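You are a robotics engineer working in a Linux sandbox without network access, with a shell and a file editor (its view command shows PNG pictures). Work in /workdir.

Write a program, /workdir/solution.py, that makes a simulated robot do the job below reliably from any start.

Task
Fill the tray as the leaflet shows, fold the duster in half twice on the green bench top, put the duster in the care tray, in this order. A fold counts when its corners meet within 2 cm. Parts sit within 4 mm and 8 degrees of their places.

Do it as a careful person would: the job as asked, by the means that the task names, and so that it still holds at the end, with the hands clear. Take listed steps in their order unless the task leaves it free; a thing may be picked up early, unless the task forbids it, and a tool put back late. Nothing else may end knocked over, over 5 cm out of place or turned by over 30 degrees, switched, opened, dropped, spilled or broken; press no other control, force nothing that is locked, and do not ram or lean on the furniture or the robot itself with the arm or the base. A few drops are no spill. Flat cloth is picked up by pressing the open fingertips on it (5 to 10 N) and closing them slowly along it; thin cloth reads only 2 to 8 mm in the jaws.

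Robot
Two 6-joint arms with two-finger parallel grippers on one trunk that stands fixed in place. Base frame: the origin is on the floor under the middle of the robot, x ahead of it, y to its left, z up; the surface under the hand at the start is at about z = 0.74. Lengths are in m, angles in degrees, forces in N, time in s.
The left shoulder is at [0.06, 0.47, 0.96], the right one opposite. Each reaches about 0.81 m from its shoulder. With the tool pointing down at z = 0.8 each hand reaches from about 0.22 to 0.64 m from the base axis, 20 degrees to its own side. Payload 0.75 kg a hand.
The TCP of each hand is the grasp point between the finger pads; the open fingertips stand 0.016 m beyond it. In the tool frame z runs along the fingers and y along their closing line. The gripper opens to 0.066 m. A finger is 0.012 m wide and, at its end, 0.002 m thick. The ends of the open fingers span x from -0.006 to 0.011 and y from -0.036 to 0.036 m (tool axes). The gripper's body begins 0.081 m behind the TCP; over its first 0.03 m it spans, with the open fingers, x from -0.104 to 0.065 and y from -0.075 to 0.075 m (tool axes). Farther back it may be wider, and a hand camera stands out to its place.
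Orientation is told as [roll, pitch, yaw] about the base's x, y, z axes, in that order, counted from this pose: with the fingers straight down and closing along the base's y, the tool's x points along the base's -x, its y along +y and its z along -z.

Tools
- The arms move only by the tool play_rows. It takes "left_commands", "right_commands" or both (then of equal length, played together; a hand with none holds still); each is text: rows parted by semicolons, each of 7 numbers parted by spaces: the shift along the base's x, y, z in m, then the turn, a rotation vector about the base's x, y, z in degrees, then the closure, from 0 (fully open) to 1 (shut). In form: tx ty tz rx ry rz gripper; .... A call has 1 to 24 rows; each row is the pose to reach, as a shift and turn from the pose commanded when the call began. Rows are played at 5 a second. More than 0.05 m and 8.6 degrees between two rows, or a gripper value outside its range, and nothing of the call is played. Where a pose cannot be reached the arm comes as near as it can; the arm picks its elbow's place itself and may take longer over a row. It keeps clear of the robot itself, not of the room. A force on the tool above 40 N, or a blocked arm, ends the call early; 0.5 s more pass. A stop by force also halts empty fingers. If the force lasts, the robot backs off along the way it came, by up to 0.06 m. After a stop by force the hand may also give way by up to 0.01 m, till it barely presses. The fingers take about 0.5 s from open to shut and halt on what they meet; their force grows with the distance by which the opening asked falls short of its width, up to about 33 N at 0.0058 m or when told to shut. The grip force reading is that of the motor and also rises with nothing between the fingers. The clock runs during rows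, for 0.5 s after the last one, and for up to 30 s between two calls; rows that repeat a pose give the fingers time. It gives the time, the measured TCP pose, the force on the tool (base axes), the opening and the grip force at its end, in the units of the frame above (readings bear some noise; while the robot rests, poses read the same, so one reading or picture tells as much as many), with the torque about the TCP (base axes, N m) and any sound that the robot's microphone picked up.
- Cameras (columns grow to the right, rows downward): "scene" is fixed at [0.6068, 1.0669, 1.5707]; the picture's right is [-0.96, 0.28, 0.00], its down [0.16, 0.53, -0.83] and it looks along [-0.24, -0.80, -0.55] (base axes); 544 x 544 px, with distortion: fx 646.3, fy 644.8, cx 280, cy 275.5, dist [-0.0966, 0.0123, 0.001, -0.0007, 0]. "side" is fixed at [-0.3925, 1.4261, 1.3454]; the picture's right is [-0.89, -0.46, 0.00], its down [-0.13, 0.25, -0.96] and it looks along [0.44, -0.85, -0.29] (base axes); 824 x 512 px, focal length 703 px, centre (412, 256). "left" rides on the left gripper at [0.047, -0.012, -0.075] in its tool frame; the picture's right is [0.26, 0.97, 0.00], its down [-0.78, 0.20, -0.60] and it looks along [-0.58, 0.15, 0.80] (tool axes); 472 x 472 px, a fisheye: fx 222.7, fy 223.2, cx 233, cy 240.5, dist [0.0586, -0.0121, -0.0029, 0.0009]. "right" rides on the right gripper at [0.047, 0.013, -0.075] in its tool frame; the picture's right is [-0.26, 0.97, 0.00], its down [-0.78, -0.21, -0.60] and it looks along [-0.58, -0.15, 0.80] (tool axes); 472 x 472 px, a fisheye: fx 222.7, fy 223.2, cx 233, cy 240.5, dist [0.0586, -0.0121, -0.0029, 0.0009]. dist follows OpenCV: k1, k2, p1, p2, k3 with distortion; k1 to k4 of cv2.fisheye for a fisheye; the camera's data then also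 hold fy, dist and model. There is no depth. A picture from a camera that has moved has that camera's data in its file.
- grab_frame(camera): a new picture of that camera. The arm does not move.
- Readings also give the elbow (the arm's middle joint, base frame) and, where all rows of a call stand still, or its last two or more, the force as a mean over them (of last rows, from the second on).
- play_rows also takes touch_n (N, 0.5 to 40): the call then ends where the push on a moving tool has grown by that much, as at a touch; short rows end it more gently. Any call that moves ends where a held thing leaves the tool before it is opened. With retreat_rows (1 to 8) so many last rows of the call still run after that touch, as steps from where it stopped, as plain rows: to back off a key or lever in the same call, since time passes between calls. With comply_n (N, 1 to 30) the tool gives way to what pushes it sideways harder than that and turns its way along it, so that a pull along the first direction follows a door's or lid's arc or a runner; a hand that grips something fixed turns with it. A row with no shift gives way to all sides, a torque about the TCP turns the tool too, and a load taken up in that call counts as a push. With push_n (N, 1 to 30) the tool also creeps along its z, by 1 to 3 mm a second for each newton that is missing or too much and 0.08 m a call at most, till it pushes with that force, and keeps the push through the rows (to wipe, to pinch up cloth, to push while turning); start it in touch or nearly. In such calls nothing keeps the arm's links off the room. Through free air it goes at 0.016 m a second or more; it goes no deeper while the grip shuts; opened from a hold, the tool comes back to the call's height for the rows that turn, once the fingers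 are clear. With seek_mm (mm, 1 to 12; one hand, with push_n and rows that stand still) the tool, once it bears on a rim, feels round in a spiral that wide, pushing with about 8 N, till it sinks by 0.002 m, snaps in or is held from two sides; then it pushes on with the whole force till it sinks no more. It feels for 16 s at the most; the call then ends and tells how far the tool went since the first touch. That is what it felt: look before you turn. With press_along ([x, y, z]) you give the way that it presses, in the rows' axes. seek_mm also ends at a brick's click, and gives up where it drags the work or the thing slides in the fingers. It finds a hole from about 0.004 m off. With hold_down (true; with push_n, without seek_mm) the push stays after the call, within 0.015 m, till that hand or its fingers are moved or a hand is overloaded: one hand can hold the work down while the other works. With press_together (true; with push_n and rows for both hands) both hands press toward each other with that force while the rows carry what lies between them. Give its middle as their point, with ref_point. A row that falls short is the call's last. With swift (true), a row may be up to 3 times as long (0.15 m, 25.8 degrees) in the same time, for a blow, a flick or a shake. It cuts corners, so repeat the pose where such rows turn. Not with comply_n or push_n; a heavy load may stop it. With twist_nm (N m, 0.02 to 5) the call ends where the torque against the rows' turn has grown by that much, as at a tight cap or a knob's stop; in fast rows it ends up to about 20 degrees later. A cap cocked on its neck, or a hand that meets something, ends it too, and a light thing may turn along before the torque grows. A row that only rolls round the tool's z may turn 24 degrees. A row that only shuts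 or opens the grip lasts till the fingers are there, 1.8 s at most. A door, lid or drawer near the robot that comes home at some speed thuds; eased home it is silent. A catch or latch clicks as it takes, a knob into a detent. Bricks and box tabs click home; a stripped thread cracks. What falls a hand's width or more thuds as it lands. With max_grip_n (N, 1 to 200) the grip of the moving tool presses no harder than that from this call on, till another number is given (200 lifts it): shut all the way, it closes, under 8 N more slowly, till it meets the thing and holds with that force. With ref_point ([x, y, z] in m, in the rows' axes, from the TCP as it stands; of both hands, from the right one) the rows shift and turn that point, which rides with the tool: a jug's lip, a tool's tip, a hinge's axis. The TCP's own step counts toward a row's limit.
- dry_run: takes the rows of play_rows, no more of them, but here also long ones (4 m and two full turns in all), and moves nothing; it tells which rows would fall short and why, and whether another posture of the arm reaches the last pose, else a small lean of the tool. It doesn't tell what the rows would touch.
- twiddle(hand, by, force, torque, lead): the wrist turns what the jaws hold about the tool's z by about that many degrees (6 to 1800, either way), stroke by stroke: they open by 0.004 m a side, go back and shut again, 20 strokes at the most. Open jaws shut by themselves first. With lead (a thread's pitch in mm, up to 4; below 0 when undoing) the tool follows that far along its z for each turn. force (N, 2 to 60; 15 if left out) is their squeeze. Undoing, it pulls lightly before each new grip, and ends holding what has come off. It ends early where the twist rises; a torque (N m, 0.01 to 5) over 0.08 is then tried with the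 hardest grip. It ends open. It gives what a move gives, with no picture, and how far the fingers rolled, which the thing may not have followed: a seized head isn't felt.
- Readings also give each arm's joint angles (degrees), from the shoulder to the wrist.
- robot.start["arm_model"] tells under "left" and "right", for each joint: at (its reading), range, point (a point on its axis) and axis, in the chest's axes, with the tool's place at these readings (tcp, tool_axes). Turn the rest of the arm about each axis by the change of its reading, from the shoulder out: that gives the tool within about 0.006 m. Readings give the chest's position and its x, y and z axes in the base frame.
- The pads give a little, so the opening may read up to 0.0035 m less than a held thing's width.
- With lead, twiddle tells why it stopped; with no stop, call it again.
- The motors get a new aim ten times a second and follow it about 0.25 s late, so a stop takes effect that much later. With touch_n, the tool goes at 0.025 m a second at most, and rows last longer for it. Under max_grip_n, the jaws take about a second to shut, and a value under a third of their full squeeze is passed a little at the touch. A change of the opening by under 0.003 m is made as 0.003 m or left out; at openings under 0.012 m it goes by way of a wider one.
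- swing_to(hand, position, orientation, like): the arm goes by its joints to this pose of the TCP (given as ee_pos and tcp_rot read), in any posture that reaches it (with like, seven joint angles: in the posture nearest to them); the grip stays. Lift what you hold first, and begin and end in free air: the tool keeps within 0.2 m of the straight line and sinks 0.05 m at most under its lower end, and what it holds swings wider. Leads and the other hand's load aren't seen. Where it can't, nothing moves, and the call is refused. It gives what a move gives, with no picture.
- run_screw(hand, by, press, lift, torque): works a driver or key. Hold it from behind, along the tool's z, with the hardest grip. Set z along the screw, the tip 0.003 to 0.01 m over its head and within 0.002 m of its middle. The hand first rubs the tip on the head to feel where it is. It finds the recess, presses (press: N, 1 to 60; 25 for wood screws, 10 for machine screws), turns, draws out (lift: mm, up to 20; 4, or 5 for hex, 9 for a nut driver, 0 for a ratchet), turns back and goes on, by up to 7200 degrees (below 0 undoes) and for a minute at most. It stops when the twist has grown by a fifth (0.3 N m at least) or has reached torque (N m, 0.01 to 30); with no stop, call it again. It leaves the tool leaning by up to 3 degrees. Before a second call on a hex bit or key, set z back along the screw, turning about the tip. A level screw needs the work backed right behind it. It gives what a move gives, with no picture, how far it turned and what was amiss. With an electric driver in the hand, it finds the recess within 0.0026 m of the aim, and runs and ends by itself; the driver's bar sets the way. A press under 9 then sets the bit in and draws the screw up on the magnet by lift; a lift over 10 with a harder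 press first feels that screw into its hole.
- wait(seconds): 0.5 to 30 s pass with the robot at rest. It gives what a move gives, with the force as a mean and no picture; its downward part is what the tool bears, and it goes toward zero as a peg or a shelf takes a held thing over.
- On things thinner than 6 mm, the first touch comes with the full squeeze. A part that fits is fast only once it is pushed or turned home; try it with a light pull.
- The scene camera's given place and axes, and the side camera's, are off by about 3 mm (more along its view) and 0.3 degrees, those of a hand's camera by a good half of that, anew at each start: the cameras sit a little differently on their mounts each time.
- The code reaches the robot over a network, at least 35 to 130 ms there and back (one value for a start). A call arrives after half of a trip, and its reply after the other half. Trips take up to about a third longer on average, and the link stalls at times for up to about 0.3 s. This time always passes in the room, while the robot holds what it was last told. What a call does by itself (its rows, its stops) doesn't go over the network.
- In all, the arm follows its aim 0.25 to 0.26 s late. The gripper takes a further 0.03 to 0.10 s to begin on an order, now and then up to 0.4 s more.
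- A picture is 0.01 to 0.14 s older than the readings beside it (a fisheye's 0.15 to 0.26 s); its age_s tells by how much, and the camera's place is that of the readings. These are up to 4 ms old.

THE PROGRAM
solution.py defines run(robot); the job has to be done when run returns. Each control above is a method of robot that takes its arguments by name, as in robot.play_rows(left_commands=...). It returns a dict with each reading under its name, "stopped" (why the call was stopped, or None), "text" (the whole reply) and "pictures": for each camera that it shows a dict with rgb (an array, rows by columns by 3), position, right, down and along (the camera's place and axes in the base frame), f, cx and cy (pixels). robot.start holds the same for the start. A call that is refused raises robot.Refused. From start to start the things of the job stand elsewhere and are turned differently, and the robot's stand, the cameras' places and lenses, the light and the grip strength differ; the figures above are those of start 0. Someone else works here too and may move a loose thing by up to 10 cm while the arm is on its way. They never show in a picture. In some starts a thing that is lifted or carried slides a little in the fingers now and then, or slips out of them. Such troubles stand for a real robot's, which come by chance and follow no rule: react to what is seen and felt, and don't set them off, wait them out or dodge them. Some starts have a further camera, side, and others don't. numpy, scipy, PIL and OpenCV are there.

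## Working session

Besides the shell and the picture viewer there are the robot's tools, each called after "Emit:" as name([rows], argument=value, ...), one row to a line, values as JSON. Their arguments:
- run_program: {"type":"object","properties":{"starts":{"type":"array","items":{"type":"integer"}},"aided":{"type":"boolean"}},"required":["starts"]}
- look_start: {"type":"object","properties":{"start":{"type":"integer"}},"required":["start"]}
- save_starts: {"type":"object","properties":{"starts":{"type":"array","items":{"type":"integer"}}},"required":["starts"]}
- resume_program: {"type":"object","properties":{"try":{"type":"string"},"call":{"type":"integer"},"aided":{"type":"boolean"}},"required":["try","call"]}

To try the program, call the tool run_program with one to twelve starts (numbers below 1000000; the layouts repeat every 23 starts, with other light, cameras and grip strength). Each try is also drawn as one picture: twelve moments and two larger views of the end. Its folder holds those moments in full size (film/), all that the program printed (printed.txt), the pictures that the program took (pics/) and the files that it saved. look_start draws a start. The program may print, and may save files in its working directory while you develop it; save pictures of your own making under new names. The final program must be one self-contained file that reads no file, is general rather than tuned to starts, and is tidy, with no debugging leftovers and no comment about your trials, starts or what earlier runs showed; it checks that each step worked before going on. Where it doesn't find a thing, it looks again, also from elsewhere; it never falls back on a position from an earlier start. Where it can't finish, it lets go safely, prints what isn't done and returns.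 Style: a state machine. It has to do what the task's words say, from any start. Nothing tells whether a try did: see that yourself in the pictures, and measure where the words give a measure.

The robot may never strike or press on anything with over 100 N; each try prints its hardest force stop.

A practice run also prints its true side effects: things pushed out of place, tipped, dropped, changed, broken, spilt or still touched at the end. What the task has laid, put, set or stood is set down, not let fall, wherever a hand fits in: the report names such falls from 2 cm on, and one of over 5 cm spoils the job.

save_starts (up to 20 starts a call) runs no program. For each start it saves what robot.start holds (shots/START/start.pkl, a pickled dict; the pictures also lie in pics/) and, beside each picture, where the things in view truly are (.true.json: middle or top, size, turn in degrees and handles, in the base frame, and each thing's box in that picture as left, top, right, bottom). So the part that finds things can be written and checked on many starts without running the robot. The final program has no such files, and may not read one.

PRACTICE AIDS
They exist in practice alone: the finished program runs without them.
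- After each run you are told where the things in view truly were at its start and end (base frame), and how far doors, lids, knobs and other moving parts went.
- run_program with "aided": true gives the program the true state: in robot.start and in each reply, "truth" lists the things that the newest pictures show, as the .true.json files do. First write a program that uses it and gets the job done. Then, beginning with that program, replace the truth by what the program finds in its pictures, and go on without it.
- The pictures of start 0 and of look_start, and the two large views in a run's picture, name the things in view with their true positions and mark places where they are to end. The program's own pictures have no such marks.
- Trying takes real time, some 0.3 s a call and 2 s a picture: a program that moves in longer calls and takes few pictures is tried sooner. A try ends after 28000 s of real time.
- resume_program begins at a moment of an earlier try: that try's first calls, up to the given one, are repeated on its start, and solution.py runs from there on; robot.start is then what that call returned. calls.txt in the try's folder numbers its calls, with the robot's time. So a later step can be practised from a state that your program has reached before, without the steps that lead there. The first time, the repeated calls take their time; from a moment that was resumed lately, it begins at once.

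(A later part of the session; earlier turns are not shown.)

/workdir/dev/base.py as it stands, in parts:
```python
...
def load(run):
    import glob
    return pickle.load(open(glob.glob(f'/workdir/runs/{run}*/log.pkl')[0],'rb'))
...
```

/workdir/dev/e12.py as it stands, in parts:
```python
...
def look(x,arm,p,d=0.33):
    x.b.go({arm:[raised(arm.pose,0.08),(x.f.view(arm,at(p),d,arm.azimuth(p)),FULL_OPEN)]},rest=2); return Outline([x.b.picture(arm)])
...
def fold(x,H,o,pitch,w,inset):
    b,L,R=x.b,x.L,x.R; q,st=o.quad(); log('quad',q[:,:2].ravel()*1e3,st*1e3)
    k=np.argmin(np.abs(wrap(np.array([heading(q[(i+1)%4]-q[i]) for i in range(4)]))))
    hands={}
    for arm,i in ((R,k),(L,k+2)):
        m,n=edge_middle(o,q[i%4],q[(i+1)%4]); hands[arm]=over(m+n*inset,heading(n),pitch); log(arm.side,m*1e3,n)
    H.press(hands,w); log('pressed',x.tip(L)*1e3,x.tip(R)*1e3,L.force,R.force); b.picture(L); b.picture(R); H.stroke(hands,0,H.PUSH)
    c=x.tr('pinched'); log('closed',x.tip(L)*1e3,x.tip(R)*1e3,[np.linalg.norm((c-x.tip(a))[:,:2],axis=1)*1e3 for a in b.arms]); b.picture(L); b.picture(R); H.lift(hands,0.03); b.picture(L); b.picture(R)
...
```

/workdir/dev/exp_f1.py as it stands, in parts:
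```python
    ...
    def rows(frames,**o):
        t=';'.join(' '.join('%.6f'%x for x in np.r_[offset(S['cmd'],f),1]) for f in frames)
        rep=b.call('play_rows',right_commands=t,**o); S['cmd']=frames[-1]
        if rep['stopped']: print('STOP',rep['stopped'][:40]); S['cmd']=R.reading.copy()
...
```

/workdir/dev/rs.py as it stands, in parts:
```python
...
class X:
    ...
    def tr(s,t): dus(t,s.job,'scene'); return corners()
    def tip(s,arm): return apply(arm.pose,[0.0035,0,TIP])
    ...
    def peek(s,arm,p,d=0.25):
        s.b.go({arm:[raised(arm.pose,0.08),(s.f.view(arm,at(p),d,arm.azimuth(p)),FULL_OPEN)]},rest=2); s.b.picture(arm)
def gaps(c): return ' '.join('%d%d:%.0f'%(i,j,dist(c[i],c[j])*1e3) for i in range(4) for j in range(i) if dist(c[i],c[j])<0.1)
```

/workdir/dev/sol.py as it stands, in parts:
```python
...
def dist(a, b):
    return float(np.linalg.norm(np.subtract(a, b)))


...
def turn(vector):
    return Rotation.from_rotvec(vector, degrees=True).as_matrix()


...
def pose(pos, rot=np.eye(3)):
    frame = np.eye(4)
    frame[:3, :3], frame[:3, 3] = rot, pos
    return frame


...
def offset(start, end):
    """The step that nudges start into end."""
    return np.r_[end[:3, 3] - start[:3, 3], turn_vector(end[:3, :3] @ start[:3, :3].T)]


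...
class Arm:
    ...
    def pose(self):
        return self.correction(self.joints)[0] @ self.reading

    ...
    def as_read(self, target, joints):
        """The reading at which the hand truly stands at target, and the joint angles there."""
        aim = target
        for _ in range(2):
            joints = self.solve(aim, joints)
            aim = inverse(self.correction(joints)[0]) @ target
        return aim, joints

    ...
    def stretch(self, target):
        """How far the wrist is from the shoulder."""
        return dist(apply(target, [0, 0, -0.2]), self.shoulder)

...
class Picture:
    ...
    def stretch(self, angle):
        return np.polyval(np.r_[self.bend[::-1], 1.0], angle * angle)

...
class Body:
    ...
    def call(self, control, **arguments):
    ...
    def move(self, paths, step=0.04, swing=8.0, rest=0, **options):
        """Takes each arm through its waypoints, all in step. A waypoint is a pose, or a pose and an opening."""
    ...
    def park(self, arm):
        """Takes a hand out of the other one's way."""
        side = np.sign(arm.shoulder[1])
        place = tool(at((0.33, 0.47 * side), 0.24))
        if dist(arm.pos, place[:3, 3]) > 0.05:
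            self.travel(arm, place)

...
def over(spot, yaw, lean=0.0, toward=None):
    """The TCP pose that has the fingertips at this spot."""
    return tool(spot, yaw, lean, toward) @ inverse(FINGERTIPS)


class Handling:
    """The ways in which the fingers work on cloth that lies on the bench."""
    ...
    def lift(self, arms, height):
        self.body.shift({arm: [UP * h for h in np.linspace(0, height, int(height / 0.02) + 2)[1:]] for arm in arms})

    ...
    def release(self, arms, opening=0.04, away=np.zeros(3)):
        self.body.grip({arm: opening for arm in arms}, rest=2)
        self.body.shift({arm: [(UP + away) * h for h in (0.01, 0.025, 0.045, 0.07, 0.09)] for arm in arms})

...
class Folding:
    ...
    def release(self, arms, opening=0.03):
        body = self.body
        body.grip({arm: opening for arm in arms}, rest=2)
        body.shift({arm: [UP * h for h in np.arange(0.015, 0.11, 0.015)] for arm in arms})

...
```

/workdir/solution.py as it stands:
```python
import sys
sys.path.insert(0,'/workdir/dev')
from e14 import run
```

```bash
cd /workdir; cat src/s4b_handling.py src/s5_cloth.py src/s9_main.py; cat dev/rs.py dev/e12.py dev/e10.py dev/use.sh dev/ev.py dev/cx.py
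```

```text
# ---------------------------------------------------------------- hands on cloth

FINGERTIPS = pose([0.0035, 0, TIP])   # the point between the fingers' ends, in the tool's frame
DOWN = [0, 0, -1]


def fingertips(arm):
    return (arm.pose @ FINGERTIPS)[:3, 3]


def over(spot, yaw, lean=0.0, toward=None):
    """The TCP pose that has the fingertips at this spot."""
    return tool(spot, yaw, lean, toward) @ inverse(FINGERTIPS)


class Handling:
    """The ways in which the fingers work on cloth that lies on the bench."""

    PUSH = 10

    def __init__(self, body):
        self.body = body

    def press(self, hands, opening, push=PUSH):
        """Sets the open fingertips on the cloth, so that both fingers of each hand bear on it."""
        body = self.body
        body.go({arm: [raised(arm.pose, 0.1), (shifted(hand, UP * 0.06), opening), shifted(hand, UP * 0.03)]
                 for arm, hand in hands.items()}, rest=1)
        for arm, hand in hands.items():
            body.come_down(arm, shifted(hand, UP * 0.016), within=0.0015, tries=3)
        for arm in hands:
            body.shift({arm: [-UP * depth for depth in np.arange(0.005, 0.04, 0.005)]}, touch_n=4)
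        self.level(hands, push)

    def level(self, arms, push):
        """Rolls each pressing hand till the torque shows that its two fingers share the load."""
        def roll(arm):
            return np.degrees(np.arcsin(arm.pose[2, 1]))

        axes = {arm: unit(np.cross(arm.pose[:3, 1], UP)) for arm in arms}
        steps = {arm: -roll(arm) for arm in arms}
        for _ in range(8):
            self.body.shift({arm: [np.r_[0, 0, 0, axes[arm] * steps[arm]]] * 3 for arm in arms}, push_n=push, press_along=DOWN)
            pressing = all(arm.force[2] > push - 3 for arm in arms)
            for arm in arms:
                uneven = -(arm.torque @ axes[arm]) / (max(arm.force[2], 3) * (arm.width / 2 + 0.003))
                side = np.sign(uneven) * (abs(uneven) > 0.4 and arm.force[2] > push - 3)
                steps[arm] = -side * max(0.3, side * roll(arm))
            if pressing and not any(steps.values()):
                break

    def stroke(self, arms, opening, push, drift=None):
        """Takes the fingers slowly to an opening while they press; each hand may drift by some step meanwhile."""
        for _ in range(3):
            count = int(max(abs(opening - arm.width) for arm in arms) / 0.008) + 1
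            rows = {arm: [(shifted(arm.reading, share * (drift[arm] if drift else 0)), arm.width + share * (opening - arm.width))
                          for share in np.r_[np.arange(1, count + 1) / count, 1]] for arm in arms}
            if not self.body.play(rows, push_n=push, press_along=DOWN):
                break
            drift = None

    def pinch(self, hands, opening, push=PUSH):
        self.press(hands, opening, push)
        self.stroke(hands, 0, push)
        self.lift(hands, 0.03)

    def lift(self, arms, height):
        self.body.shift({arm: [UP * h for h in np.linspace(0, height, int(height / 0.02) + 2)[1:]] for arm in arms})

    @staticmethod
    def holds(arm):
        return 0.0005 < arm.width < 0.025

    def carry(self, paths, **options):
        self.body.go(paths, **{"step": 0.02, "rest": 1, **options})
        if not all(self.holds(arm) for arm in paths):
            raise Setback("the duster slipped out of the fingers")

    def stretch(self, span):
        """Draws the hands apart till the cloth between them is taut; gives the span then."""
        left, right = self.body.arms
        for _ in range(5):
            across = fingertips(left) - fingertips(right)
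            if dist(across, 0) > span or (right.force - left.force) @ unit(across) > 8:
                break
            self.body.shift({left: [unit(across) * d for d in (0.003, 0.006)], right: [-unit(across) * d for d in (0.003, 0.006)]})
        return dist(fingertips(left), fingertips(right))

    def release(self, arms, opening=0.04, away=np.zeros(3)):
        self.body.grip({arm: opening for arm in arms}, rest=2)
        self.body.shift({arm: [(UP + away) * h for h in (0.01, 0.025, 0.045, 0.07, 0.09)] for arm in arms})

    def slide(self, arm, middle, target, turned):
        """Shifts and turns lying cloth under the open fingertips."""
        self.press({arm: over(middle, arm.azimuth(middle) - turned / 2, 24)}, FULL_OPEN)
        goal = nudged(arm.pose, np.r_[(target - fingertips(arm))[:2], 0, 0, 0, turned])
        for _ in range(6):
            miss = offset(arm.pose, goal) * [1, 1, 0, 0, 0, 1]
            if dist(miss[:2], 0) < 0.012 and abs(miss[5]) < 5:
                break
            share = 1 / max(1, abs(miss[5]) / 45, dist(miss[:2], 0) / 0.12)
            self.body.move({arm: [nudged(arm.pose, miss * share * s) for s in (0.33, 0.67, 1)]}, step=0.012, swing=5, push_n=self.PUSH, press_along=DOWN)
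            self.level([arm], self.PUSH)
        self.lift([arm], 0.06)


class Folding:
    """Spreads the duster, folds it and puts it into the tray."""

    def __init__(self, body, site):
        self.body, self.site = body, site
        self.outline = None
        self.grasps = {}          # the tip that each hand is to take
        self.rounds = 0
        self.random = np.random.default_rng(0)

    @property
    def place(self):
        """The middle of the spot where the duster is spread."""
        site = self.site
        y = max(0.0, apply(site.tray.frame, np.array([[1, 1, 0], [-1, 1, 0]]) * np.r_[TRAY.HALF, 0])[:, 1].max() + SIDE / 2 + 0.04)
        edge = site.edge.pos[0] + (y - site.edge.pos[1]) * site.edge.frame[0, 1] if site.edge else 0.27
        return at((edge + 0.035 + SIDE / 2, y))

    def leaning(self, arm, pos, yaw):
        """The TCP at pos, leaning away from the shoulder as far as the reach asks."""
        poses = (tool(pos, yaw, lean, arm.azimuth(pos)) for lean in range(0, 90, 2))
        return next((hand for hand in poses if arm.stretch(hand) < arm.LONGEST - 0.005), tool(pos, yaw, 80, arm.azimuth(pos)))

    def level(self, arm, pos, closing):
        """A pose over pos with both fingertips on the bench and the closing line near a heading; None if out of reach."""
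        azimuth = arm.azimuth(pos)
        side = wrap(closing - 90 - azimuth, 180)
        for share in (1, 0.8, 0.6, 0.4, 0.2, 0):
            for lean in range(0, int(25 + 20 * (1 - share * abs(side) / 90)), 2):
                hand = tool(pos, azimuth + share * side, lean)
                hand = shifted(hand, -TIP * hand[:3, 2])
                if arm.reaches(hand) and arm.reaches(shifted(hand, UP * 0.06)):
                    return hand
        return None

    def view(self, arm, spot, distance, yaw):
        """A pose from which the hand's camera has the spot in the middle of its free view."""
        for lean in range(0, 60, 3):
            hand = tool(spot, yaw, lean, arm.azimuth(spot)) @ pose([-0.047, 0, 0.075 - distance])
            if arm.reaches(hand):
                break
        return hand

    def look(self, spot):
        """Looks the duster over from above with both hands, till its whole outline is known."""
        body, pictures = self.body, []
        for attempt in range(4):
            turned = (0, 0, 30, -30)[attempt]
            middle = at((np.clip(spot[0], 0.3, 0.6), np.clip(spot[1], -0.3, 0.3)))
            body.go({arm: [raised(arm.pose, 0.12), (self.view(arm, middle + [0, 0.13 * side, 0], 0.38, turned), FULL_OPEN)]
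                     for arm, side in zip(body.arms, (1, -1))}, rest=2)
            pictures += [body.picture(arm) for arm in body.arms]
            self.outline = outline = Outline(pictures)
            if outline.found and not len(outline.unseen):
                break
            spot = (outline.middle + outline.unseen.mean(axis=0)) / 2 if outline.found else at((0.45, 0.25 * (-1) ** attempt))
        if not outline.found:
            raise Setback("the duster was not found")
        return outline

    def pinch(self, arm, hand, opening):
        """Presses the open fingertips on the cloth and closes them along it."""
        body = self.body
        body.go({arm: [(shifted(hand, UP * 0.04), opening), shifted(hand, UP * 0.028)]}, step=0.02, rest=1)
        body.come_down(arm, shifted(hand, UP * 0.014), within=0.002, tries=3)
        body.shift({arm: [-UP * depth for depth in np.arange(0.005, 0.04, 0.005)]}, touch_n=4)
        for _ in range(3):
            if not body.play({arm: [(arm.reading, width) for width in np.r_[np.linspace(arm.width, 0, 9)[1:], 0]]}, push_n=6):
                break
        body.shift({arm: [UP * 0.01, UP * 0.02, UP * 0.028]})
        if not self.holds(arm):
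            raise Setback("the fingers did not catch the duster")

    @staticmethod
    def holds(arm):
        return 0.0005 < arm.width < 0.02

    def carry(self, paths, **options):
        self.body.go(paths, rest=1, **options)
        if not all(self.holds(arm) for arm in paths):
            raise Setback("the duster slipped out of the fingers")

    def release(self, arms, opening=0.03):
        body = self.body
        body.grip({arm: opening for arm in arms}, rest=2)
        body.shift({arm: [UP * h for h in np.arange(0.015, 0.11, 0.015)] for arm in arms})

    def tip_grasp(self, arm, tip):
        return self.level(arm, tip.pos + 0.017 * along(tip.inward), tip.inward)

    def spread(self):
        """Looks how the duster lies and chooses the next step to get it flat."""
        body, site = self.body, self.site
        self.rounds += 1
        seen = site.CELLS[site.yellow]
        outline = self.look(self.outline.middle if self.outline and self.outline.found else np.median(seen, axis=0) if len(seen) else self.place)
        corners, stray = outline.quad()
        sides = np.linalg.norm(corners - np.roll(corners, 1, axis=0), axis=1)
        if stray < 0.016 and np.abs(sides - SIDE).max() < 0.016:
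            if dist(outline.middle, self.place) < 0.04 and abs(wrap(heading(corners[1] - corners[0]), 90)) < 12:
                return State.FOLD
        tips = [tip for tip in outline.tips() if tip.pos[0] > self.place[0] - SIDE / 2 - 0.025]
        hands = {(arm, tip): self.tip_grasp(arm, tip) for arm in body.arms for tip in tips}
        worth = {key: (key[1].odds + 0.05) * self.random.uniform(0.7, 1) * (1 - (180 - tilt(hand)) / 100)
                 for key, hand in hands.items() if hand is not None}
        pairs = [(worth[body.left, a] * worth[body.right, b] * np.interp(dist(a.pos, b.pos) / SIDE, [0.6, 0.9, 1.03, 1.08], [0.3, 1, 1, 0], 0), a, b)
                 for a in tips for b in tips if (body.left, a) in worth and (body.right, b) in worth and a.pos[1] > b.pos[1] - 0.03]
        score, a, b = max(pairs, key=lambda pair: pair[0], default=(0, None, None))
        if score > 0.02 and outline.area > 0.3 * SIDE ** 2:
            self.grasps = {body.left: hands[body.left, a], body.right: hands[body.right, b]}
            return State.HANG
        if not worth:
            raise Setback("the duster is out of reach")
        arm, tip = max(worth, key=worth.get)
        self.grasps = {arm: hands[arm, tip]}
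        return State.DRAG

    def take(self):
        body = self.body
        for arm in body.arms:
            if arm not in self.grasps:
                body.park(arm)
        body.go({arm: [raised(arm.pose, 0.12), (shifted(hand, UP * 0.07), 0.04)] for arm, hand in self.grasps.items()}, rest=1)
        for arm, hand in self.grasps.items():
            self.pinch(arm, hand, 0.04)

    def drag(self):
        """Lets the duster hang from one tip and draws it out along the bench."""
        self.take()
        (arm, hand), = self.grasps.items()
        side, place, yaw = np.sign(arm.shoulder[1]), self.place, heading(hand[:3, 1]) - 90
        course = [(-0.13, 0.43), (-0.13, 0.43), (-0.13, 0.39), (-0.06, 0.24), (0.06, 0.1), (0.2, 0.035)]
        spots = [arm.pos + UP * 0.2] + [at((place[0] - 0.03, place[1] + side * y), height) for y, height in course]
        self.carry({arm: [self.leaning(arm, spot, yaw if i == 0 else arm.azimuth(spot)) for i, spot in enumerate(spots)]}, step=0.03)
        self.release([arm])
        self.outline.middle = place
        return State.SPREAD

    def hang(self):
        """Lets the duster hang between both hands and lays it out away from the robot."""
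        body, place = self.body, self.place
        self.take()
        across = body.left.pos - body.right.pos
        start, span, turned = (body.left.pos + body.right.pos) / 2, dist(across[:2], 0), 90 - heading(across)
        yaws = {arm: heading(arm.pose[:3, 1]) - 90 for arm in body.arms}
        last = {arm: np.clip(wrap(yaws[arm] + turned), *bounds) for arm, bounds in zip(body.arms, ((-100, 30), (-30, 100)))}

        def both(course):
            return {arm: [self.leaning(arm, middle + side * width / 2 * along(90 - turned * (1 - share)), yaws[arm] + share * (last[arm] - yaws[arm]))
                          for middle, width, share in course] for arm, side in zip(body.arms, (1, -1))}

        near = place[0] - SIDE / 2
        top = at((near - 0.01, place[1]), 0.34)
        self.carry(both([(start + UP * 0.12, span, 0)] + [(at(start, 0.26) * (1 - s) + top * s, span, s) for s in (0.25, 0.5, 0.75, 1)]), step=0.03)
        body.move(both([(top, SIDE - 0.035, 1)]), step=0.005, touch_n=6)
        span = dist(body.left.pos, body.right.pos)
        course = [(-0.01, 0.3), (0.06, 0.19), (0.16, 0.09), (SIDE - 0.02, 0.035)]
        self.carry(both([(at((near + x, place[1]), height), span, 1) for x, height in course]), step=0.03)
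        self.release(body.arms)
        self.outline.middle = place
        return State.SPREAD


# ---------------------------------------------------------------- the state machine

class Job:
    SETBACKS = 5

    def __init__(self, robot):
        self.body = Body(robot)
        self.site = Site(self.body)
        self.filling = filling = Filling(self.body, self.site)
        self.folding = folding = Folding(self.body, self.site)
        self.handlers = {State.SURVEY: filling.survey, State.CHOOSE: filling.choose, State.SEARCH: filling.search,
                         State.PICK: filling.pick, State.RELAY: filling.relay, State.INSERT: filling.insert,
                         State.CHECK: filling.check, State.SPREAD: folding.spread, State.DRAG: folding.drag,
                         State.HANG: folding.hang, State.FOLD: lambda: State.DONE}

    def run(self):
        state, setbacks, steps = State.SURVEY, 0, 0
        while state is not State.DONE and setbacks < self.SETBACKS and steps < 60:
            steps += 1
            try:
                state = self.handlers[state]()
            except Setback as setback:
                setbacks += 1
                print(f"{state.name.lower()}: {str(setback)[:90]}")
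                state = self.filling.recover()


def run(robot):
    Job(robot).run()
"""resumed experiments: the calibration comes from the earlier try"""
from cx import *
import pickle
def resume(robot,run):
    st=calls(run)[0]
    for k in ('arm_model','chest position','chest axes'): robot.start.setdefault(k,st[k])
    job=prepare(robot)
    for h,(e,c) in pickle.load(open(f'/workdir/runs/{run}/cal.pkl','rb')).items():
        a=getattr(job.body,h); a.errors,a.camera_shift=e,c
    return job
class X:
    def __init__(s,robot,run):
        s.job=resume(robot,run); s.b=s.job.body; s.f=s.job.folding; s.L,s.R=s.b.left,s.b.right
    def tr(s,t): dus(t,s.job,'scene'); return corners()
    def tip(s,arm): return apply(arm.pose,[0.0035,0,TIP])
    def pinch(s,arm,h,w,push=8):
        b=s.b; h=h@pose([-0.0035,0,0])
        b.go({arm:[raised(arm.pose,0.08),(shifted(h,UP*0.04),w)]},rest=1)
        b.come_down(arm,shifted(h,UP*0.014),within=0.0015,tries=3)
        b.shift({arm:[-UP*d for d in np.arange(0.005,0.04,0.005)]},touch_n=4); t0=s.tip(arm); s.even(arm,push)
        for _ in range(3):
            if not b.play({arm:[(arm.reading,x) for x in np.r_[np.arange(arm.width-0.005,0.002,-0.005),0,0]]},push_n=push,press_along=[0,0,-1]): break
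        log('pinch',arm.side,'%.1f'%(arm.width*1e3),'aim',apply(h,[0.0035,0,TIP])*1e3,'touch',t0*1e3,'end',s.tip(arm)*1e3)
    def even(s,arm,push):
        b=s.b; out=[]; roll=lambda: np.degrees(np.arcsin(arm.pose[2,1])); step=-roll()
        for _ in range(8):
            ax=unit(np.cross(arm.pose[:3,1],UP))
            b.shift({arm:[np.r_[0,0,0,ax*step]]*3},push_n=push,press_along=[0,0,-1],ref_point=list(arm.pose[:3,2]*TIP))
            u=-(arm.torque@ax)/(max(arm.force[2],3)*(arm.width/2+0.003)); out.append('%.2f:%.2f'%(roll(),u))
            if arm.force[2]<push-2.5: step=0; continue
            if abs(u)<0.4: break
            step=-np.sign(u)*max(0.3,np.sign(u)*roll())
        log('even',*out)
    def hand(s,arm,p,yaw,lean,toward):
        for l in range(int(lean),80,2):
            h=tool(p,yaw,l,toward)@pose([-0.0035,0,-TIP])
            if arm.reaches(h): break
        return h
    def peek(s,arm,p,d=0.25):
        s.b.go({arm:[raised(arm.pose,0.08),(s.f.view(arm,at(p),d,arm.azimuth(p)),FULL_OPEN)]},rest=2); s.b.picture(arm)
def gaps(c): return ' '.join('%d%d:%.0f'%(i,j,dist(c[i],c[j])*1e3) for i in range(4) for j in range(i) if dist(c[i],c[j])<0.1)
from rs import *
import os
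def variant():
    n=int(os.path.basename(os.getcwd())[:3]); return n-int(open('/workdir/dev/first').read())
def look(x,arm,p,d=0.33):
    x.b.go({arm:[raised(arm.pose,0.08),(x.f.view(arm,at(p),d,arm.azimuth(p)),FULL_OPEN)]},rest=2); return Outline([x.b.picture(arm)])
def edge_middle(o,a,b):
    u=unit(b-a); n=np.cross(UP,u); m=(a+b)/2; r=o.ring-m[:2]; near=(np.abs(r@u[:2])<0.035)&(np.abs(r@n[:2])<0.04)
    return m+n*np.max(r[near]@n[:2]),n
def drape(x,H,pitch,full,X0,y,trail=20):
    b,L,R=x.b,x.L,x.R; span=dist(x.tip(L),x.tip(R)); log('span',span*1e3,L.width,R.width)
    def both(C): return {a:[pose(at((X0+X_,y+s*span/2),z),turn([0,-l,0]))@over([0,0,0],-90*s,pitch) for X_,z,l in C] for a,s in ((L,1),(R,-1))}
    H.lift(b.arms,0.11); span=H.stretch(full); b.picture(L); b.picture(R)
    log(b.move(both([(0.18,0.15,15)]),step=0.02,rest=3)); span=H.stretch(full); x.tr('hanging'); log(L.force,R.force,span*1e3)
    log(b.move(both([(0.17,0.115,trail),(0.125,0.07,trail),(0.06,0.03,trail),(0.02,0.008,trail),(0,0.0,trail)]),step=0.02,rest=2)); c=x.tr('laid'); log(gaps(c),x.tip(L)*1e3,x.tip(R)*1e3)
    H.release(b.arms,0.045,np.array([-0.4,0,0])); c=x.tr('fold'); log('GAPS',gaps(c))
def fold(x,H,o,pitch,w,inset):
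    b,L,R=x.b,x.L,x.R; q,st=o.quad(); log('quad',q[:,:2].ravel()*1e3,st*1e3)
    k=np.argmin(np.abs(wrap(np.array([heading(q[(i+1)%4]-q[i]) for i in range(4)]))))
    hands={}
    for arm,i in ((R,k),(L,k+2)):
        m,n=edge_middle(o,q[i%4],q[(i+1)%4]); hands[arm]=over(m+n*inset,heading(n),pitch); log(arm.side,m*1e3,n)
    H.press(hands,w); log('pressed',x.tip(L)*1e3,x.tip(R)*1e3,L.force,R.force); b.picture(L); b.picture(R); H.stroke(hands,0,H.PUSH)
    c=x.tr('pinched'); log('closed',x.tip(L)*1e3,x.tip(R)*1e3,[np.linalg.norm((c-x.tip(a))[:,:2],axis=1)*1e3 for a in b.arms]); b.picture(L); b.picture(R); H.lift(hands,0.03); b.picture(L); b.picture(R)
def run(robot):
    x=X(robot,'014_start12'); b,f,L,R=x.b,x.f,x.L,x.R; H=Handling(b)
    o=f.look(at((0.425,0))); fold(x,H,o,30,0.066,0.012); drape(x,H,30,0.115,0.36,0)
    b.park(L); x.peek(R,(0.42,0),0.25)
from rs import *
DOWN=[0,0,-1]
def undo(x,arm,w=0.066):
    x.b.play({arm:[(arm.reading,v) for v in np.r_[np.arange(0.012,w,0.006),w]]},push_n=3,press_along=DOWN); x.b.shift({arm:[UP*0.02,UP*0.04]})
def box(x):
    x.tr('box'); return np.array(ev.REC.thing('duster')[0]['corners'])
def ridge(x,arm,p,lean,w,push,idx,tries=3):
    """p(): place and inward heading; idx: corners on this edge"""
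    for k in range(tries):
        q,yaw=p(); h=tool(at(q),yaw,lean)@pose([0,0,-TIP]); x.pinch(arm,h,w,push)
        c=x.tr('c'); t=x.tip(arm); d=np.array([(c[i]-t)@arm.pose[:3,1] for i in idx]); log('RIDGE',d*1e3); x.b.picture(arm)
        if k==tries-1 or (np.ptp(abs(d))<0.012 and arm.width>0.0005): return
        undo(x,arm)
def drape(x,pitch,full,X0,y,opening):
    b,L,R=x.b,x.L,x.R; span=dist(x.tip(L),x.tip(R)); log('span',span*1e3)
    def both(C): return {a:[pose(at((X0+X_,y+s*span/2),z),turn([0,-l,0]))@tool([0,0,0],-90*s,pitch)@pose([-0.0035,0,-TIP]) for X_,z,l in C] for a,s in ((L,1),(R,-1))}
    log(b.move({a:[shifted(a.pose,UP*0.13)] for a in b.arms},step=0.02))
    log(b.move(both([(0.18,0.15,15)]),step=0.02,rest=3)); x.tr('hanging'); log(L.force,R.force,dist(x.tip(L),x.tip(R))*1e3)
    for k in range(3):
        span=dist(x.tip(L),x.tip(R))
        if span>full or R.force[1]-L.force[1]>8: break
        b.shift({L:[[0,0.003,0],[0,0.006,0]],R:[[0,-0.003,0],[0,-0.006,0]]}); log(L.force,R.force,span*1e3,L.width,R.width)
    span=dist(x.tip(L),x.tip(R))
    log(b.move(both([(0.17,0.115,20),(0.125,0.07,20),(0.06,0.03,20),(0.02,0.012,20),(0,0.005,20)]),step=0.02,rest=2)); c=x.tr('laid'); log(gaps(c),x.tip(L)*1e3,x.tip(R)*1e3)
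    b.grip({L:opening,R:opening},rest=2); b.shift({a:[UP*d+[-0.4*d,0,0] for d in (0.01,0.025,0.04,0.07)] for a in b.arms}); c=x.tr('fold'); log('GAPS',gaps(c))
def spin(x,arm,m,to,by,n):
    b=x.b; y0=arm.azimuth(m)-by/2
    h=tool(at(m,TIP),y0,0); b.go({arm:[raised(arm.pose,0.1),(shifted(h,UP*0.06),FULL_OPEN),shifted(h,UP*0.03)]},rest=1); b.shift({arm:[-UP*d for d in np.arange(0.005,0.05,0.005)]},touch_n=4)
    for k in range(n):
        x.even(arm,10); st=np.r_[(at(to)-at(m))/n,0,0,by/n]
        log(b.shift({arm:[st*i/5 for i in range(1,6)]},push_n=10,press_along=DOWN)); x.tr('turned')
    b.shift({arm:[UP*0.02,UP*0.05]}); c=x.tr('turned'); log('GAPS',gaps(c))
def fold1(x,w,push):
    b,f,L,R=x.b,x.f,x.L,x.R
    c=x.tr('start'); m=c.mean(0); x.idx=idx=np.argsort([heading(q-m) for q in c])   # near-right, far-right, far-left, near-left
    def mid(i,j):
        def g():
            c=x.tr('c'); a,e=c[i],c[j]; u=unit((e-a)*[1,1,0]); n=np.cross(UP,u); n*=np.sign(n@(c.mean(0)-a)); return (a+e)/2+0.014*n+0.004*u,heading(n)
        return g
    ridge(x,L,mid(idx[3],idx[2]),15,w,push,idx[[3,2]]); ridge(x,R,mid(idx[0],idx[1]),15,w,push,idx[[0,1]])
    drape(x,15,0.254,0.35,0,0.04)
def fold2(x,w,push):
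    b,f,L,R=x.b,x.f,x.L,x.R
    c=x.tr('c'); q=box(x); m=q.mean(0); far=c[np.argsort(c[:,0])]; u=unit((far[2]+far[3]-far[0]-far[1])*[1,1,0]); n=np.cross(UP,u); side=np.sign(n@(c.mean(0)-m)); n*=side   # n: toward the open edge
    O,C=(L,R) if side>0 else (R,L)
    def op():
        c=x.tr('c'); k=np.argsort(c[:,0]); u=unit((c[k[2]]+c[k[3]]-c[k[0]]-c[k[1]])*[1,1,0]); n=np.cross(UP,u)*side; return c.mean(0)-0.02*n,heading(-n)
    b.park(C); ridge(x,O,op,30,w,push,range(4),tries=2)
    x.pinch(C,tool(at(x.tip(O)-n*0.105),heading(n),30)@pose([0,0,-TIP]),w,push); b.picture(C); x.tr('pinched')
    drape(x,30,0.108,0.35,0,0.045)
def run(robot):
    x=X(robot,'014_start12'); b,f,L,R=x.b,x.f,x.L,x.R
    fold1(x,0.066,10); b.park(R); q=box(x); log(q*1e3); m=q.mean(0); x.peek(L,m,0.3)
    spin(x,L,m,(0.43,0.02),90,4); x.peek(L,(0.43,0.02),0.33)
    fold2(x,0.066,10); b.park(L); x.peek(R,(0.42,0),0.25)
#!/bin/sh
printf "import sys\nsys.path.insert(0,'/workdir/dev')\nfrom $1 import run\n" > /workdir/solution.py
"""runs the real program, with a log (log.txt) of states and stops"""
import sol
from sol import *
from harness import *
np.set_printoptions(precision=1,suppress=True,linewidth=200)
K=np.r_[[1e3]*3,1,1,1]
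LOG=None
def log(*a): print('%d %.0f'%(REC.n,REC.clock),*a,file=LOG,flush=True)
def spy(cls,name,say):
    f=getattr(cls,name)
    def g(self,*a,**k):
        r=f(self,*a,**k); t=say(self,r,*a,**k)
        if t: log('  ',name,t)
        return r
    setattr(cls,name,g)
def prepare(robot):
    global LOG,REC
    LOG=open('log.txt','w'); REC=Rec(robot); job=Job(REC)
    def hook(n,k,r):
        if r.get('stopped'): log('     stop',r['stopped'][:110])
        if 'seek_mm' in k: log('     seek',[v for q,v in r.items() if 'went' in q])
    REC.hook=hook
    for s,h in list(job.handlers.items()):
        def g(s=s,h=h):
            log(s.name)
            try: return getattr(h.__self__,h.__name__)() if hasattr(h,'__self__') else h()
            except Setback as e: log('SETBACK',str(e)[:150]); raise
        job.handlers[s]=g
    spy(Body,'come_down',lambda s,r,arm,T,**k:str(offset(T,arm.pose)*K))
    spy(Site,'see_load',lambda s,r,p:str(offset(tool([0,0,0]),inverse(s.load.frame))*K))
    spy(Filling,'choose',lambda s,r:r is State.PICK and '%s %s %s yaw %.0f lean %.0f %s'%(s.part.name,s.arm.side,s.mark.pos[:2]*1000,heading(s.grasp[:3,1])-90,180-tilt(s.grasp),s.direct))
    spy(Filling,'survey',lambda s,r:' '.join('%s%s%.2f'%(m.shape.name[:2],m.pos[:2]*1000,m.quality) for m in s.site.parts+[s.site.tray]))
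    def rel(s,r,width):
        return None
    f0=Body.shift
    def shift(self,steps,**o):
        r=f0(self,steps,**o); st=job.site
        if 'touch_n' in o and st.load and st.tray_seen is not None: log('   in pocket',apply(inverse(st.tray_seen@TRAY.seat(st.filled)),st.load.pose[:3,3])*1000)
        return r
    Body.shift=shift
    spy(Filling,'is_seated',lambda s,r,*a:str(r))
    return job
def run(robot):
    job=prepare(robot); job.run(); log('END',job.site.filled,time.process_time())
"""cloth experiments: survey, parts cleared away with the truth"""
import ev, traceback
from ev import *
from data import NAME
def corners():
    d=ev.REC.thing('duster'); return np.array(d[0]['own_corners']) if d else None
def dus(tag,job=None,cam=None):
    if cam: job.body.call('grab_frame',camera=cam)
    d=ev.REC.thing('duster')
    log('  TRUE',tag,d and (' '.join('(%d %d %d)'%tuple(x) for x in corners()*1000),d[0]['lies_open'],d[0]['top_z']))
def clear(job):
    b=job.body; job.body.call('grab_frame',camera='scene')
    T=[t for t in ev.REC.start['truth']+ev.REC.truth if t['name'] in NAME]; P=[]
    for t in T:
        if all(dist(t['centre'],u['centre'])>0.01 for u in P): P.append(t)
    for k,t in enumerate(sorted(P,key=lambda t:-t['foot_top_z'][1])):
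        p=at(t['centre'],NAME[t['name']].grip-0.005); arm=b.left if p[1]>-0.03 else b.right; b.park(b.other(arm)); s=np.sign(arm.shoulder[1])
        h=job.folding.leaning(arm,p,arm.azimuth(p))
        b.move({arm:[raised(arm.pose,0.14),(raised(h,0.13),FULL_OPEN),h]},step=0.049,rest=1); b.grip({arm:0})
        b.move({arm:[raised(h,0.15),tool([0.3+0.05*k,0.75*s,0.88]),tool([0.3+0.05*k,0.75*s,0.8])]},step=0.049); b.grip({arm:FULL_OPEN},rest=0)
    job.site.parts=[]
def begin(robot):
    job=prepare(robot); job.handlers[State.SURVEY](); clear(job); log('place',job.folding.place*1000)
    def say(s,o,*a):
        c,st=o.quad(); dus('look')
        return 'area %.2f stray %.0f quad %s'%(o.area/SIDE**2,st*1000,(c[:,:2]*1000).ravel())
    spy(Folding,'look',say)
    spy(Folding,'pinch',lambda s,r,arm,*a,**k:'%s %.1f'%(arm.side,arm.width*1000))
    spy(Folding,'spread',lambda s,r:' '.join('%s%s'%(a.side,h[:2,3]*1000) for a,h in s.grasps.items()))
    return job
def flatten(job,n=14):
    state=State.SPREAD
    for _ in range(n):
        try: state=job.handlers[state]()
        except Setback as e:
            job.folding.release(job.body.arms); state=State.SPREAD
        if state is State.FOLD: return True
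def crumple(job):
    f=job.folding; b=job.body; r=f.random; o=f.outline
    for _ in range(200):
        p=at(o.middle[:2]+r.uniform(-0.12,0.12,2)); h=f.level(b.left,p,r.uniform(0,180))
        if o.covers(p) and h is not None: break
    f.grasps={b.left:h}
    try:
        f.take(); q=at((r.uniform(0.38,0.5),r.uniform(0.0,0.25)))
        b.move({b.left:[f.leaning(b.left,x,0) for x in (p+UP*0.3,q+UP*0.33,q+UP*0.12)]})
    except Setback: pass
    f.release([b.left]); o.middle=q
def run(robot):
    job=begin(robot); job.folding.random=np.random.default_rng(int(abs(robot.start['left_ee_pos'][0])*1e4))
    for k in range(2):
        log('FLAT',flatten(job))
        if k==0: crumple(job)
```

View /workdir/start0/pics/000_side.png

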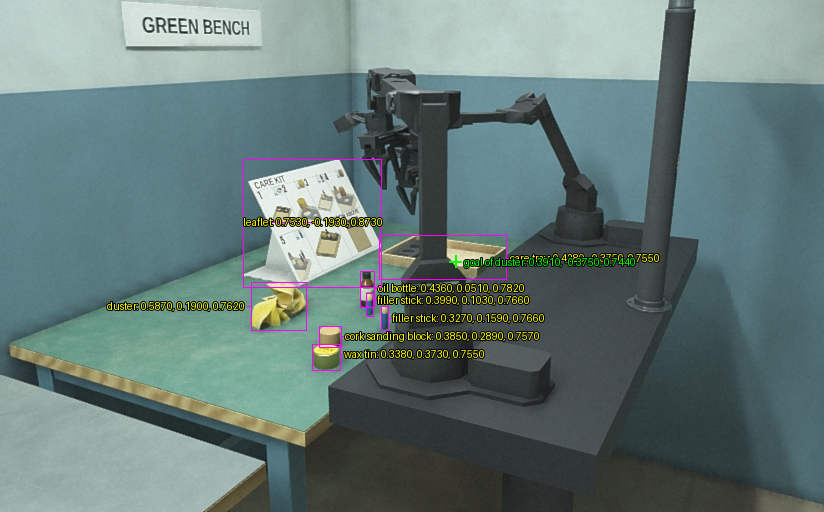

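```bash
cd /workdir; ls runs | tail -30 | tr '\n' ' '; cat dev/lg.sh dev/pv.py dev/all.py dev/harness.py; cat runs/035_start12/log.txt | cut -c1-220; ls runs/035_start12/pics | tr '\n' ' '
```

```text
014_start12 014_start13 014_start16 014_start18 014_start2 014_start5 014_start9 015_start5 016_start5 017_start2 018_start2 019_start2 020_start12 021_start12 022_start12 023_start12 024_start12 025_start12 026_start12 027_start12 028_start12 029_start12 030_start12 031_start12 032_start12 033_start12 034_start12 035_start12 036_start12 037_start12 #!/bin/sh
# lg.sh runno : the log without routine lines, and the picture calls
date; for d in /workdir/runs/$1*; do grep -v "stop stopped in row.*as much as was asked\|come_down\|TRUE c \|TRUE box" $d/log.txt | cut -c1-${2:-170}; cd /workdir/dev; python3 -c "
from harness import *
st,L=calls('$(basename $d)'); print(','.join(str(i+1)+k['camera'][0] for i,(n,k,r) in enumerate(L) if n=='grab_frame'))"; done
"""pv.py cols run:n,n[:calrun] -> raw picture (turned) with true corners"""
from tops import *
import shutil,os
cols=int(sys.argv[1]); S=1600//cols; ims=[]
for a in sys.argv[2:]:
    run,idx=a.split(':'); run=run.replace('s','_start'); base='014_start'+run.split('start')[1]
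    if not os.path.exists(f'/workdir/runs/{run}/cal.pkl') and 'arm_model' not in calls(run)[0] or int(run[:3])<60: shutil.copy(f'/workdir/runs/{base}/cal.pkl',f'/workdir/runs/{run}/cal.pkl')
    import tops
    c0=tops.calls
    def cc(r):
        st,L=c0(r); b=c0(base)[0]
        for k in ('arm_model','chest position','chest axes'): st.setdefault(k,b[k])
        return st,L
    tops.calls=cc; R=Run(run); tops.calls=c0
    for n in eval('['+idx+']'):
        p=R.pic(n); im=np.uint8(p.rgb); im[p.open==0]=im[p.open==0]*0.6+[0,0,60]
        if p.corners is not None:
            for q in p.pixels(p.corners): cv2.circle(im,tuple(map(int,q)),3,(255,0,0),1)
        ims.append(cv2.resize(np.ascontiguousarray(im[::-1,::-1]),(S,S)))
wr(mont(ims,cols))
"""all.py cols run [first last]: all pictures; scene cropped round the duster, hand pictures turned upright"""
import sys
from harness import *
from base import *
cols=int(sys.argv[1]); S=1600//cols; ims=[]
for arg in sys.argv[2:]:
  run,_,idx=arg.partition(':'); st,L=calls(run.replace('s','_start')); want=eval('[*%s]'%idx) if 'range' in idx else eval('[%s]'%idx)
  for i,(n,k,r) in enumerate(L):
    if n=='grab_frame' and (not want or i+1 in want):
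        p=r['pictures'][k['camera']]; im=p['rgb']
        if k['camera'] in('scene','side'):
            d=[t for t in r['truth'] if t['name']=='duster']; c=np.array(d[0]['centre']) if d else np.array([0.42,0,0.78]); cam=Cam(p)
            u=cam.project(c); h=int(0.2*cam.f[0]/np.linalg.norm(c-cam.pos)); im=cv2.getRectSubPix(im,(2*h,2*h),tuple(map(float,u)))
        else: im=np.ascontiguousarray(im[0:340,66:406][::-1,::-1])
        im=cv2.resize(im,(S,S),interpolation=cv2.INTER_CUBIC); cv2.putText(im,f'{run[4:]}:{i+1}',(3,14),0,0.5,(255,0,255),2); ims.append(im)
wr(mont(ims,cols))
import pickle, numpy as np, time, glob
class Rec:
    """wraps the robot, records all calls"""
    def __init__(s,robot):
        s._r=robot; s.start=robot.start; s.Refused=robot.Refused; s.truth=robot.start.get('truth'); s.f=open('calls.pkl','wb'); s.n=0; s.clock=robot.start.get('clock',0)
        pickle.dump(robot.start,s.f); s.hook=None
    def __getattr__(s,name):
        def f(**kw):
            r=getattr(s._r,name)(**kw); s.n+=1; s.last=r; s.clock=r.get('clock',s.clock)
            if r.get('truth') is not None: s.truth=r['truth']
            pickle.dump((name,kw,r),s.f); s.f.flush()
            if s.hook: s.hook(name,kw,r)
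            return r
        return f
    def thing(s,n): return [t for t in s.truth if t['name']==n]
def calls(run):
    f=open(glob.glob(f'/workdir/runs/{run}/calls.pkl')[0],'rb'); st=pickle.load(f); L=[]
    try:
        while True: L.append(pickle.load(f))
    except EOFError: pass
    return st,L
6 440 quad [270.7882 -59.9994 563.5296 -60.0006 574.786   76.9024 273.831   87.7509] 9.55622900944543
6 440 right [417.1589 -55.9999 740.    ] [ 0.  1. -0.]
6 440 left [424.3212  82.6797 740.    ] [-0.036  -0.9994  0.    ]
8 446    come_down [ 1.1127  0.2905 -0.2758  0.0135  0.1738 -0.3651]
11 454    come_down [ 0.4613 -0.3963 -0.0667 -0.0051 -0.3582  0.0216]
12 456      stop stopped in row 5 (right hand): the force on the tool changed by as much as was asked; the commanded pose now l
13 457      stop stopped in row 5 (left hand): the force on the tool changed by as much as was asked; the commanded pose now li
18 463 pressed [427.8183  65.269  744.7157] [422.8882 -36.8467 745.4765] [-2.   1.1  9.4] [-3.3 -2.2 10.9]
22 477   TRUE pinched ('(313 74 741) (540 58 741) (557 44 741) (321 75 742)', 0.38, 0.774)
22 477 closed [430.2214  63.2873 744.4357] [425.253  -35.3788 745.4213] [array([117.7099, 109.9059, 128.2374, 109.8476]), array([156.7305, 147.9408, 153.8124, 151.8294])]
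27 479 span 113.74652284752742 0.0024 0.0027
32 485 None
34 486   TRUE hanging ('(543 33 763) (543 43 804) (547 16 757) (536 22 756)', 0.09, 0.921)
34 486 [ 2.1 -3.5 -0.6] [2.6 4.8 0.4] 116.01367819491952
35 490 None
36 490   TRUE laid ('(452 49 753) (450 60 742) (479 37 741) (480 32 741)', 0.23, 0.775)
36 490 10:16 20:32 21:37 30:35 31:41 32:5 [348.673   67.3583 745.6781] [360.2076 -53.7361 750.6559]
39 494   TRUE fold ('(453 49 754) (453 59 742) (479 36 742) (480 31 741)', 0.26, 0.766)
39 494 GAPS 10:16 20:31 21:35 30:35 31:39 32:5
273_scene.json 273_scene.png 275_left.json 275_left.png 276_right.json 276_right.png 278_left.json 278_left.png 279_right.json 279_right.png 293_left.json 293_left.png 294_right.json 294_right.png 296_scene.json 296_scene.png 297_left.json 297_left.png 298_right.json 298_right.png 300_left.json 300_left.png 301_right.json 301_right.png 304_left.json 304_left.png 305_right.json 305_right.png 308_scene.json 308_scene.png 310_scene.json 310_scene.png 313_scene.json 313_scene.png 316_right.json 316_right.png 
```

```bash
cd /workdir; cat > dev/e15.py <<'E'
from rs import *
from e12 import fold, variant
def dry(b,paths):
    cmd={}
    for a,P in paths.items():
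        j=a.joints; rows=[]
        for T in P:
            F,j=a.as_read(T,j); rows.append(' '.join('%.5f'%v for v in np.r_[offset(a.reading,F),1-a.aim_width/FULL_OPEN]))
        cmd[a.side+'_commands']=';'.join(rows)
    return b.call('dry_run',**cmd)['text'][:330]
def wipe(x,H,pitch,full,E,y,hang=0.128):
    b,L,R=x.b,x.L,x.R; span=dist(x.tip(L),x.tip(R)); log('span',span*1e3,L.width,R.width)
    def both(C): return {a:[pose(at((E+X_,y+s*span/2),z),turn([0,l,0]))@over([0,0,0],-90*s,pitch) for X_,z,l in C] for a,s in ((L,1),(R,-1))}
    H.lift(b.arms,0.125); span=H.stretch(full); x.tr('hanging')
    for l in (0,10,20,30,40):
        for X_ in (-0.02,-0.04): log(l,X_,dry(b,both([(X_,0.16,l),(X_,0.08,l)])))
    log(b.move(both([(0.1,hang+0.03,15),(-0.03,hang+0.03,30)]),step=0.02,rest=3)); span=H.stretch(full); x.tr('out'); log(L.force,R.force,span*1e3,x.tip(L)*1e3,x.tip(R)*1e3)
    log(b.move(both([(-0.03,hang-0.045,30)]),step=0.02,rest=1)); x.tr('down'); b.call('grab_frame',camera='left'); log(x.tip(L)*1e3,x.tip(R)*1e3)
    log(b.move(both([(0.03,hang-0.05,30),(0.09,0.055,30)]),step=0.015,rest=1)); x.tr('over')
    log(b.move(both([(0.15,0.025,30),(0.2,0.008,30),(0.21,0.002,30)]),step=0.015,rest=2)); c=x.tr('laid'); log(gaps(c),x.tip(L)*1e3,x.tip(R)*1e3)
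    H.release(b.arms,0.045,np.array([0.4,0,0])); c=x.tr('fold'); log('GAPS',gaps(c))
def run(robot):
    x=X(robot,'014_start12'); b,f,L,R=x.b,x.f,x.L,x.R; H=Handling(b)
    o=f.look(at((0.425,0))); fold(x,H,o,30,0.066,0.012); wipe(x,H,30,0.115,0.228,0)
    b.park(L); x.peek(R,(0.37,0),0.25)
E
sh dev/use.sh e15; grep -h "place" runs/014_start12/log.txt; python3 - <<'E'
import json,glob
for f in glob.glob('/workdir/shots/12/*scene*.true.json')+glob.glob('/workdir/shots/12/pics/*scene*.true.json'):
    for t in json.load(open(f)) if isinstance(json.load(open(f)),list) else json.load(open(f)).get('things',[]): print(t['name'],t.get('centre'))
E
```

```text
50 96 place [449.   0. 740.]
wax tin [0.403, 0.401, 0.755]
oil bottle [0.42, 0.073, 0.782]
cork sanding block [0.39, 0.154, 0.757]
filler stick [0.329, -0.009, 0.766]
filler stick [0.29, 0.257, 0.766]
duster [0.545, 0.223, 0.759]
green bench top None
care tray None
care tray [0.428, -0.375, 0.755]
leaflet [0.751, -0.102, 0.873]
```

Emit:
resume_program(try="034_start12", call=231, aided=true)

```text
start 12: the program ran to its end; ended at 500 s after 56 calls; force stops 0; side effects: none; picture: runs/038_start12/film.png
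truly, at the start (base frame, m): wax tin middle [0.403, 0.401, 0.755], turned 11.0 degrees; oil bottle middle [0.42, 0.073, 0.782], turned 129.0 degrees; cork sanding block middle [0.39, 0.154, 0.757], turned -96.0 degrees; filler stick middle [0.329, -0.009, 0.766], turned -48.0 degrees; filler stick middle [0.29, 0.257, 0.766], turned -122.0 degrees; duster middle [0.545, 0.223, 0.759], its own corners [[0.529, 0.342, 0.741], [0.517, 0.245, 0.741], [0.643, 0.135, 0.741], [0.479, 0.232, 0.769]], 22% lying open; green bench top top [0.608, -0.05, 0.74], turned -90.0 degrees; care tray top [0.391, -0.375, 0.744], turned -90.0 degrees; care tray middle [0.428, -0.375, 0.755], turned -90.0 degrees; leaflet middle [0.751, -0.102, 0.873], turned -93.0 degrees
truly, at the end (base frame, m): wax tin middle [0.506, 0.736, 0.755], turned 23.0 degrees; oil bottle middle [0.312, 0.737, 0.782], turned -170.0 degrees; cork sanding block middle [0.457, 0.736, 0.757], turned -53.0 degrees; filler stick middle [0.37, 0.737, 0.766], turned 13.0 degrees; filler stick middle [0.413, 0.736, 0.766], turned -80.0 degrees; duster middle [0.387, -0.021, 0.744], its own corners [[0.31, 0.043, 0.741], [0.337, 0.051, 0.746], [0.307, 0.024, 0.741], [0.303, 0.03, 0.743]], 26% lying open; green bench top top [0.608, -0.05, 0.74], turned -90.0 degrees; care tray top [0.391, -0.375, 0.744], turned -90.0 degrees; leaflet middle [0.751, -0.102, 0.873], turned -93.0 degrees; care tray middle [0.428, -0.375, 0.755], turned -90.0 degrees
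```

```bash
cd /workdir; sh dev/lg.sh 038 330; cd dev; python3 all.py 4 038s12
```

```text
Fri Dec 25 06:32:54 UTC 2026
6 440 quad [270.714  -59.9994 563.6835 -60.0007 574.7879  76.9823 273.7014  87.6058] 9.693117328496651
6 440 right [417.1988 -55.9998 740.    ] [ 0.  1. -0.]
6 440 left [424.2583  82.682  740.    ] [-0.0353 -0.9994  0.    ]
19 463 pressed [427.7102  65.2773 744.8786] [422.7543 -37.244  745.5437] [-1.6  1.7 10.5] [-2.7 -1.9 12.4]
23 473   TRUE pinched ('(314 74 741) (536 60 741) (551 44 741) (320 76 742)', 0.39, 0.773)
23 473 closed [430.2019  63.678  744.7069] [425.2884 -36.1622 745.6018] [array([116.6594, 105.862 , 122.3904, 110.8886]), array([156.5913, 146.6432, 149.0952, 153.8377])]
28 474 span 112.72417865264202 0.0024 0.0027
31 478   TRUE hanging ('(420 53 745) (433 57 777) (432 38 741) (414 43 741)', 0.1, 0.904)
32 478 0 -0.02 every row is in reach
33 478 0 -0.04 every row is in reach
34 478 10 -0.02 every row is in reach
35 478 10 -0.04 every row is in reach
36 478 20 -0.02 every row is in reach
37 478 20 -0.04 every row is in reach
38 478 30 -0.02 every row is in reach
39 478 30 -0.04 every row is in reach
40 478 40 -0.02 every row is in reach
41 478 40 -0.04 every row is in reach
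42 482 None
43 482   TRUE out ('(191 43 782) (201 48 805) (193 30 773) (184 30 772)', 0.08, 0.931)
43 482 [ 1.5 -5.6 -0.8] [ 2.   7.7 -0.6] 118.52750795545143 [199.4634  59.5011 905.9974] [201.3836 -59.0072 906.926 ]
44 484 None
45 484   TRUE down ('(193 43 709) (201 49 733) (196 30 700) (186 30 698)', 0.08, 0.858)
46 484 [197.3769  58.9809 833.0099] [199.0948 -59.5438 833.8376]
47 487 None
48 487   TRUE over ('(215 52 735) (241 62 749) (211 35 731) (206 40 733)', 0.21, 0.814)
49 490 None
50 490   TRUE laid ('(314 43 741) (342 51 745) (312 25 741) (308 30 743)', 0.24, 0.771)
50 490 10:29 20:18 21:40 30:14 31:40 32:7 [438.5671  56.9773 743.9737] [438.3171 -57.0745 745.9789]
53 494   TRUE fold ('(310 43 741) (337 51 746) (307 24 741) (303 30 743)', 0.26, 0.767)
53 494 GAPS 10:29 20:19 21:41 30:15 31:40 32:7
2l,3r,5l,6r,20l,21r,23s,24l,25r,27l,28r,31s,43s,45s,46l,48s,50s,53s,56r
```

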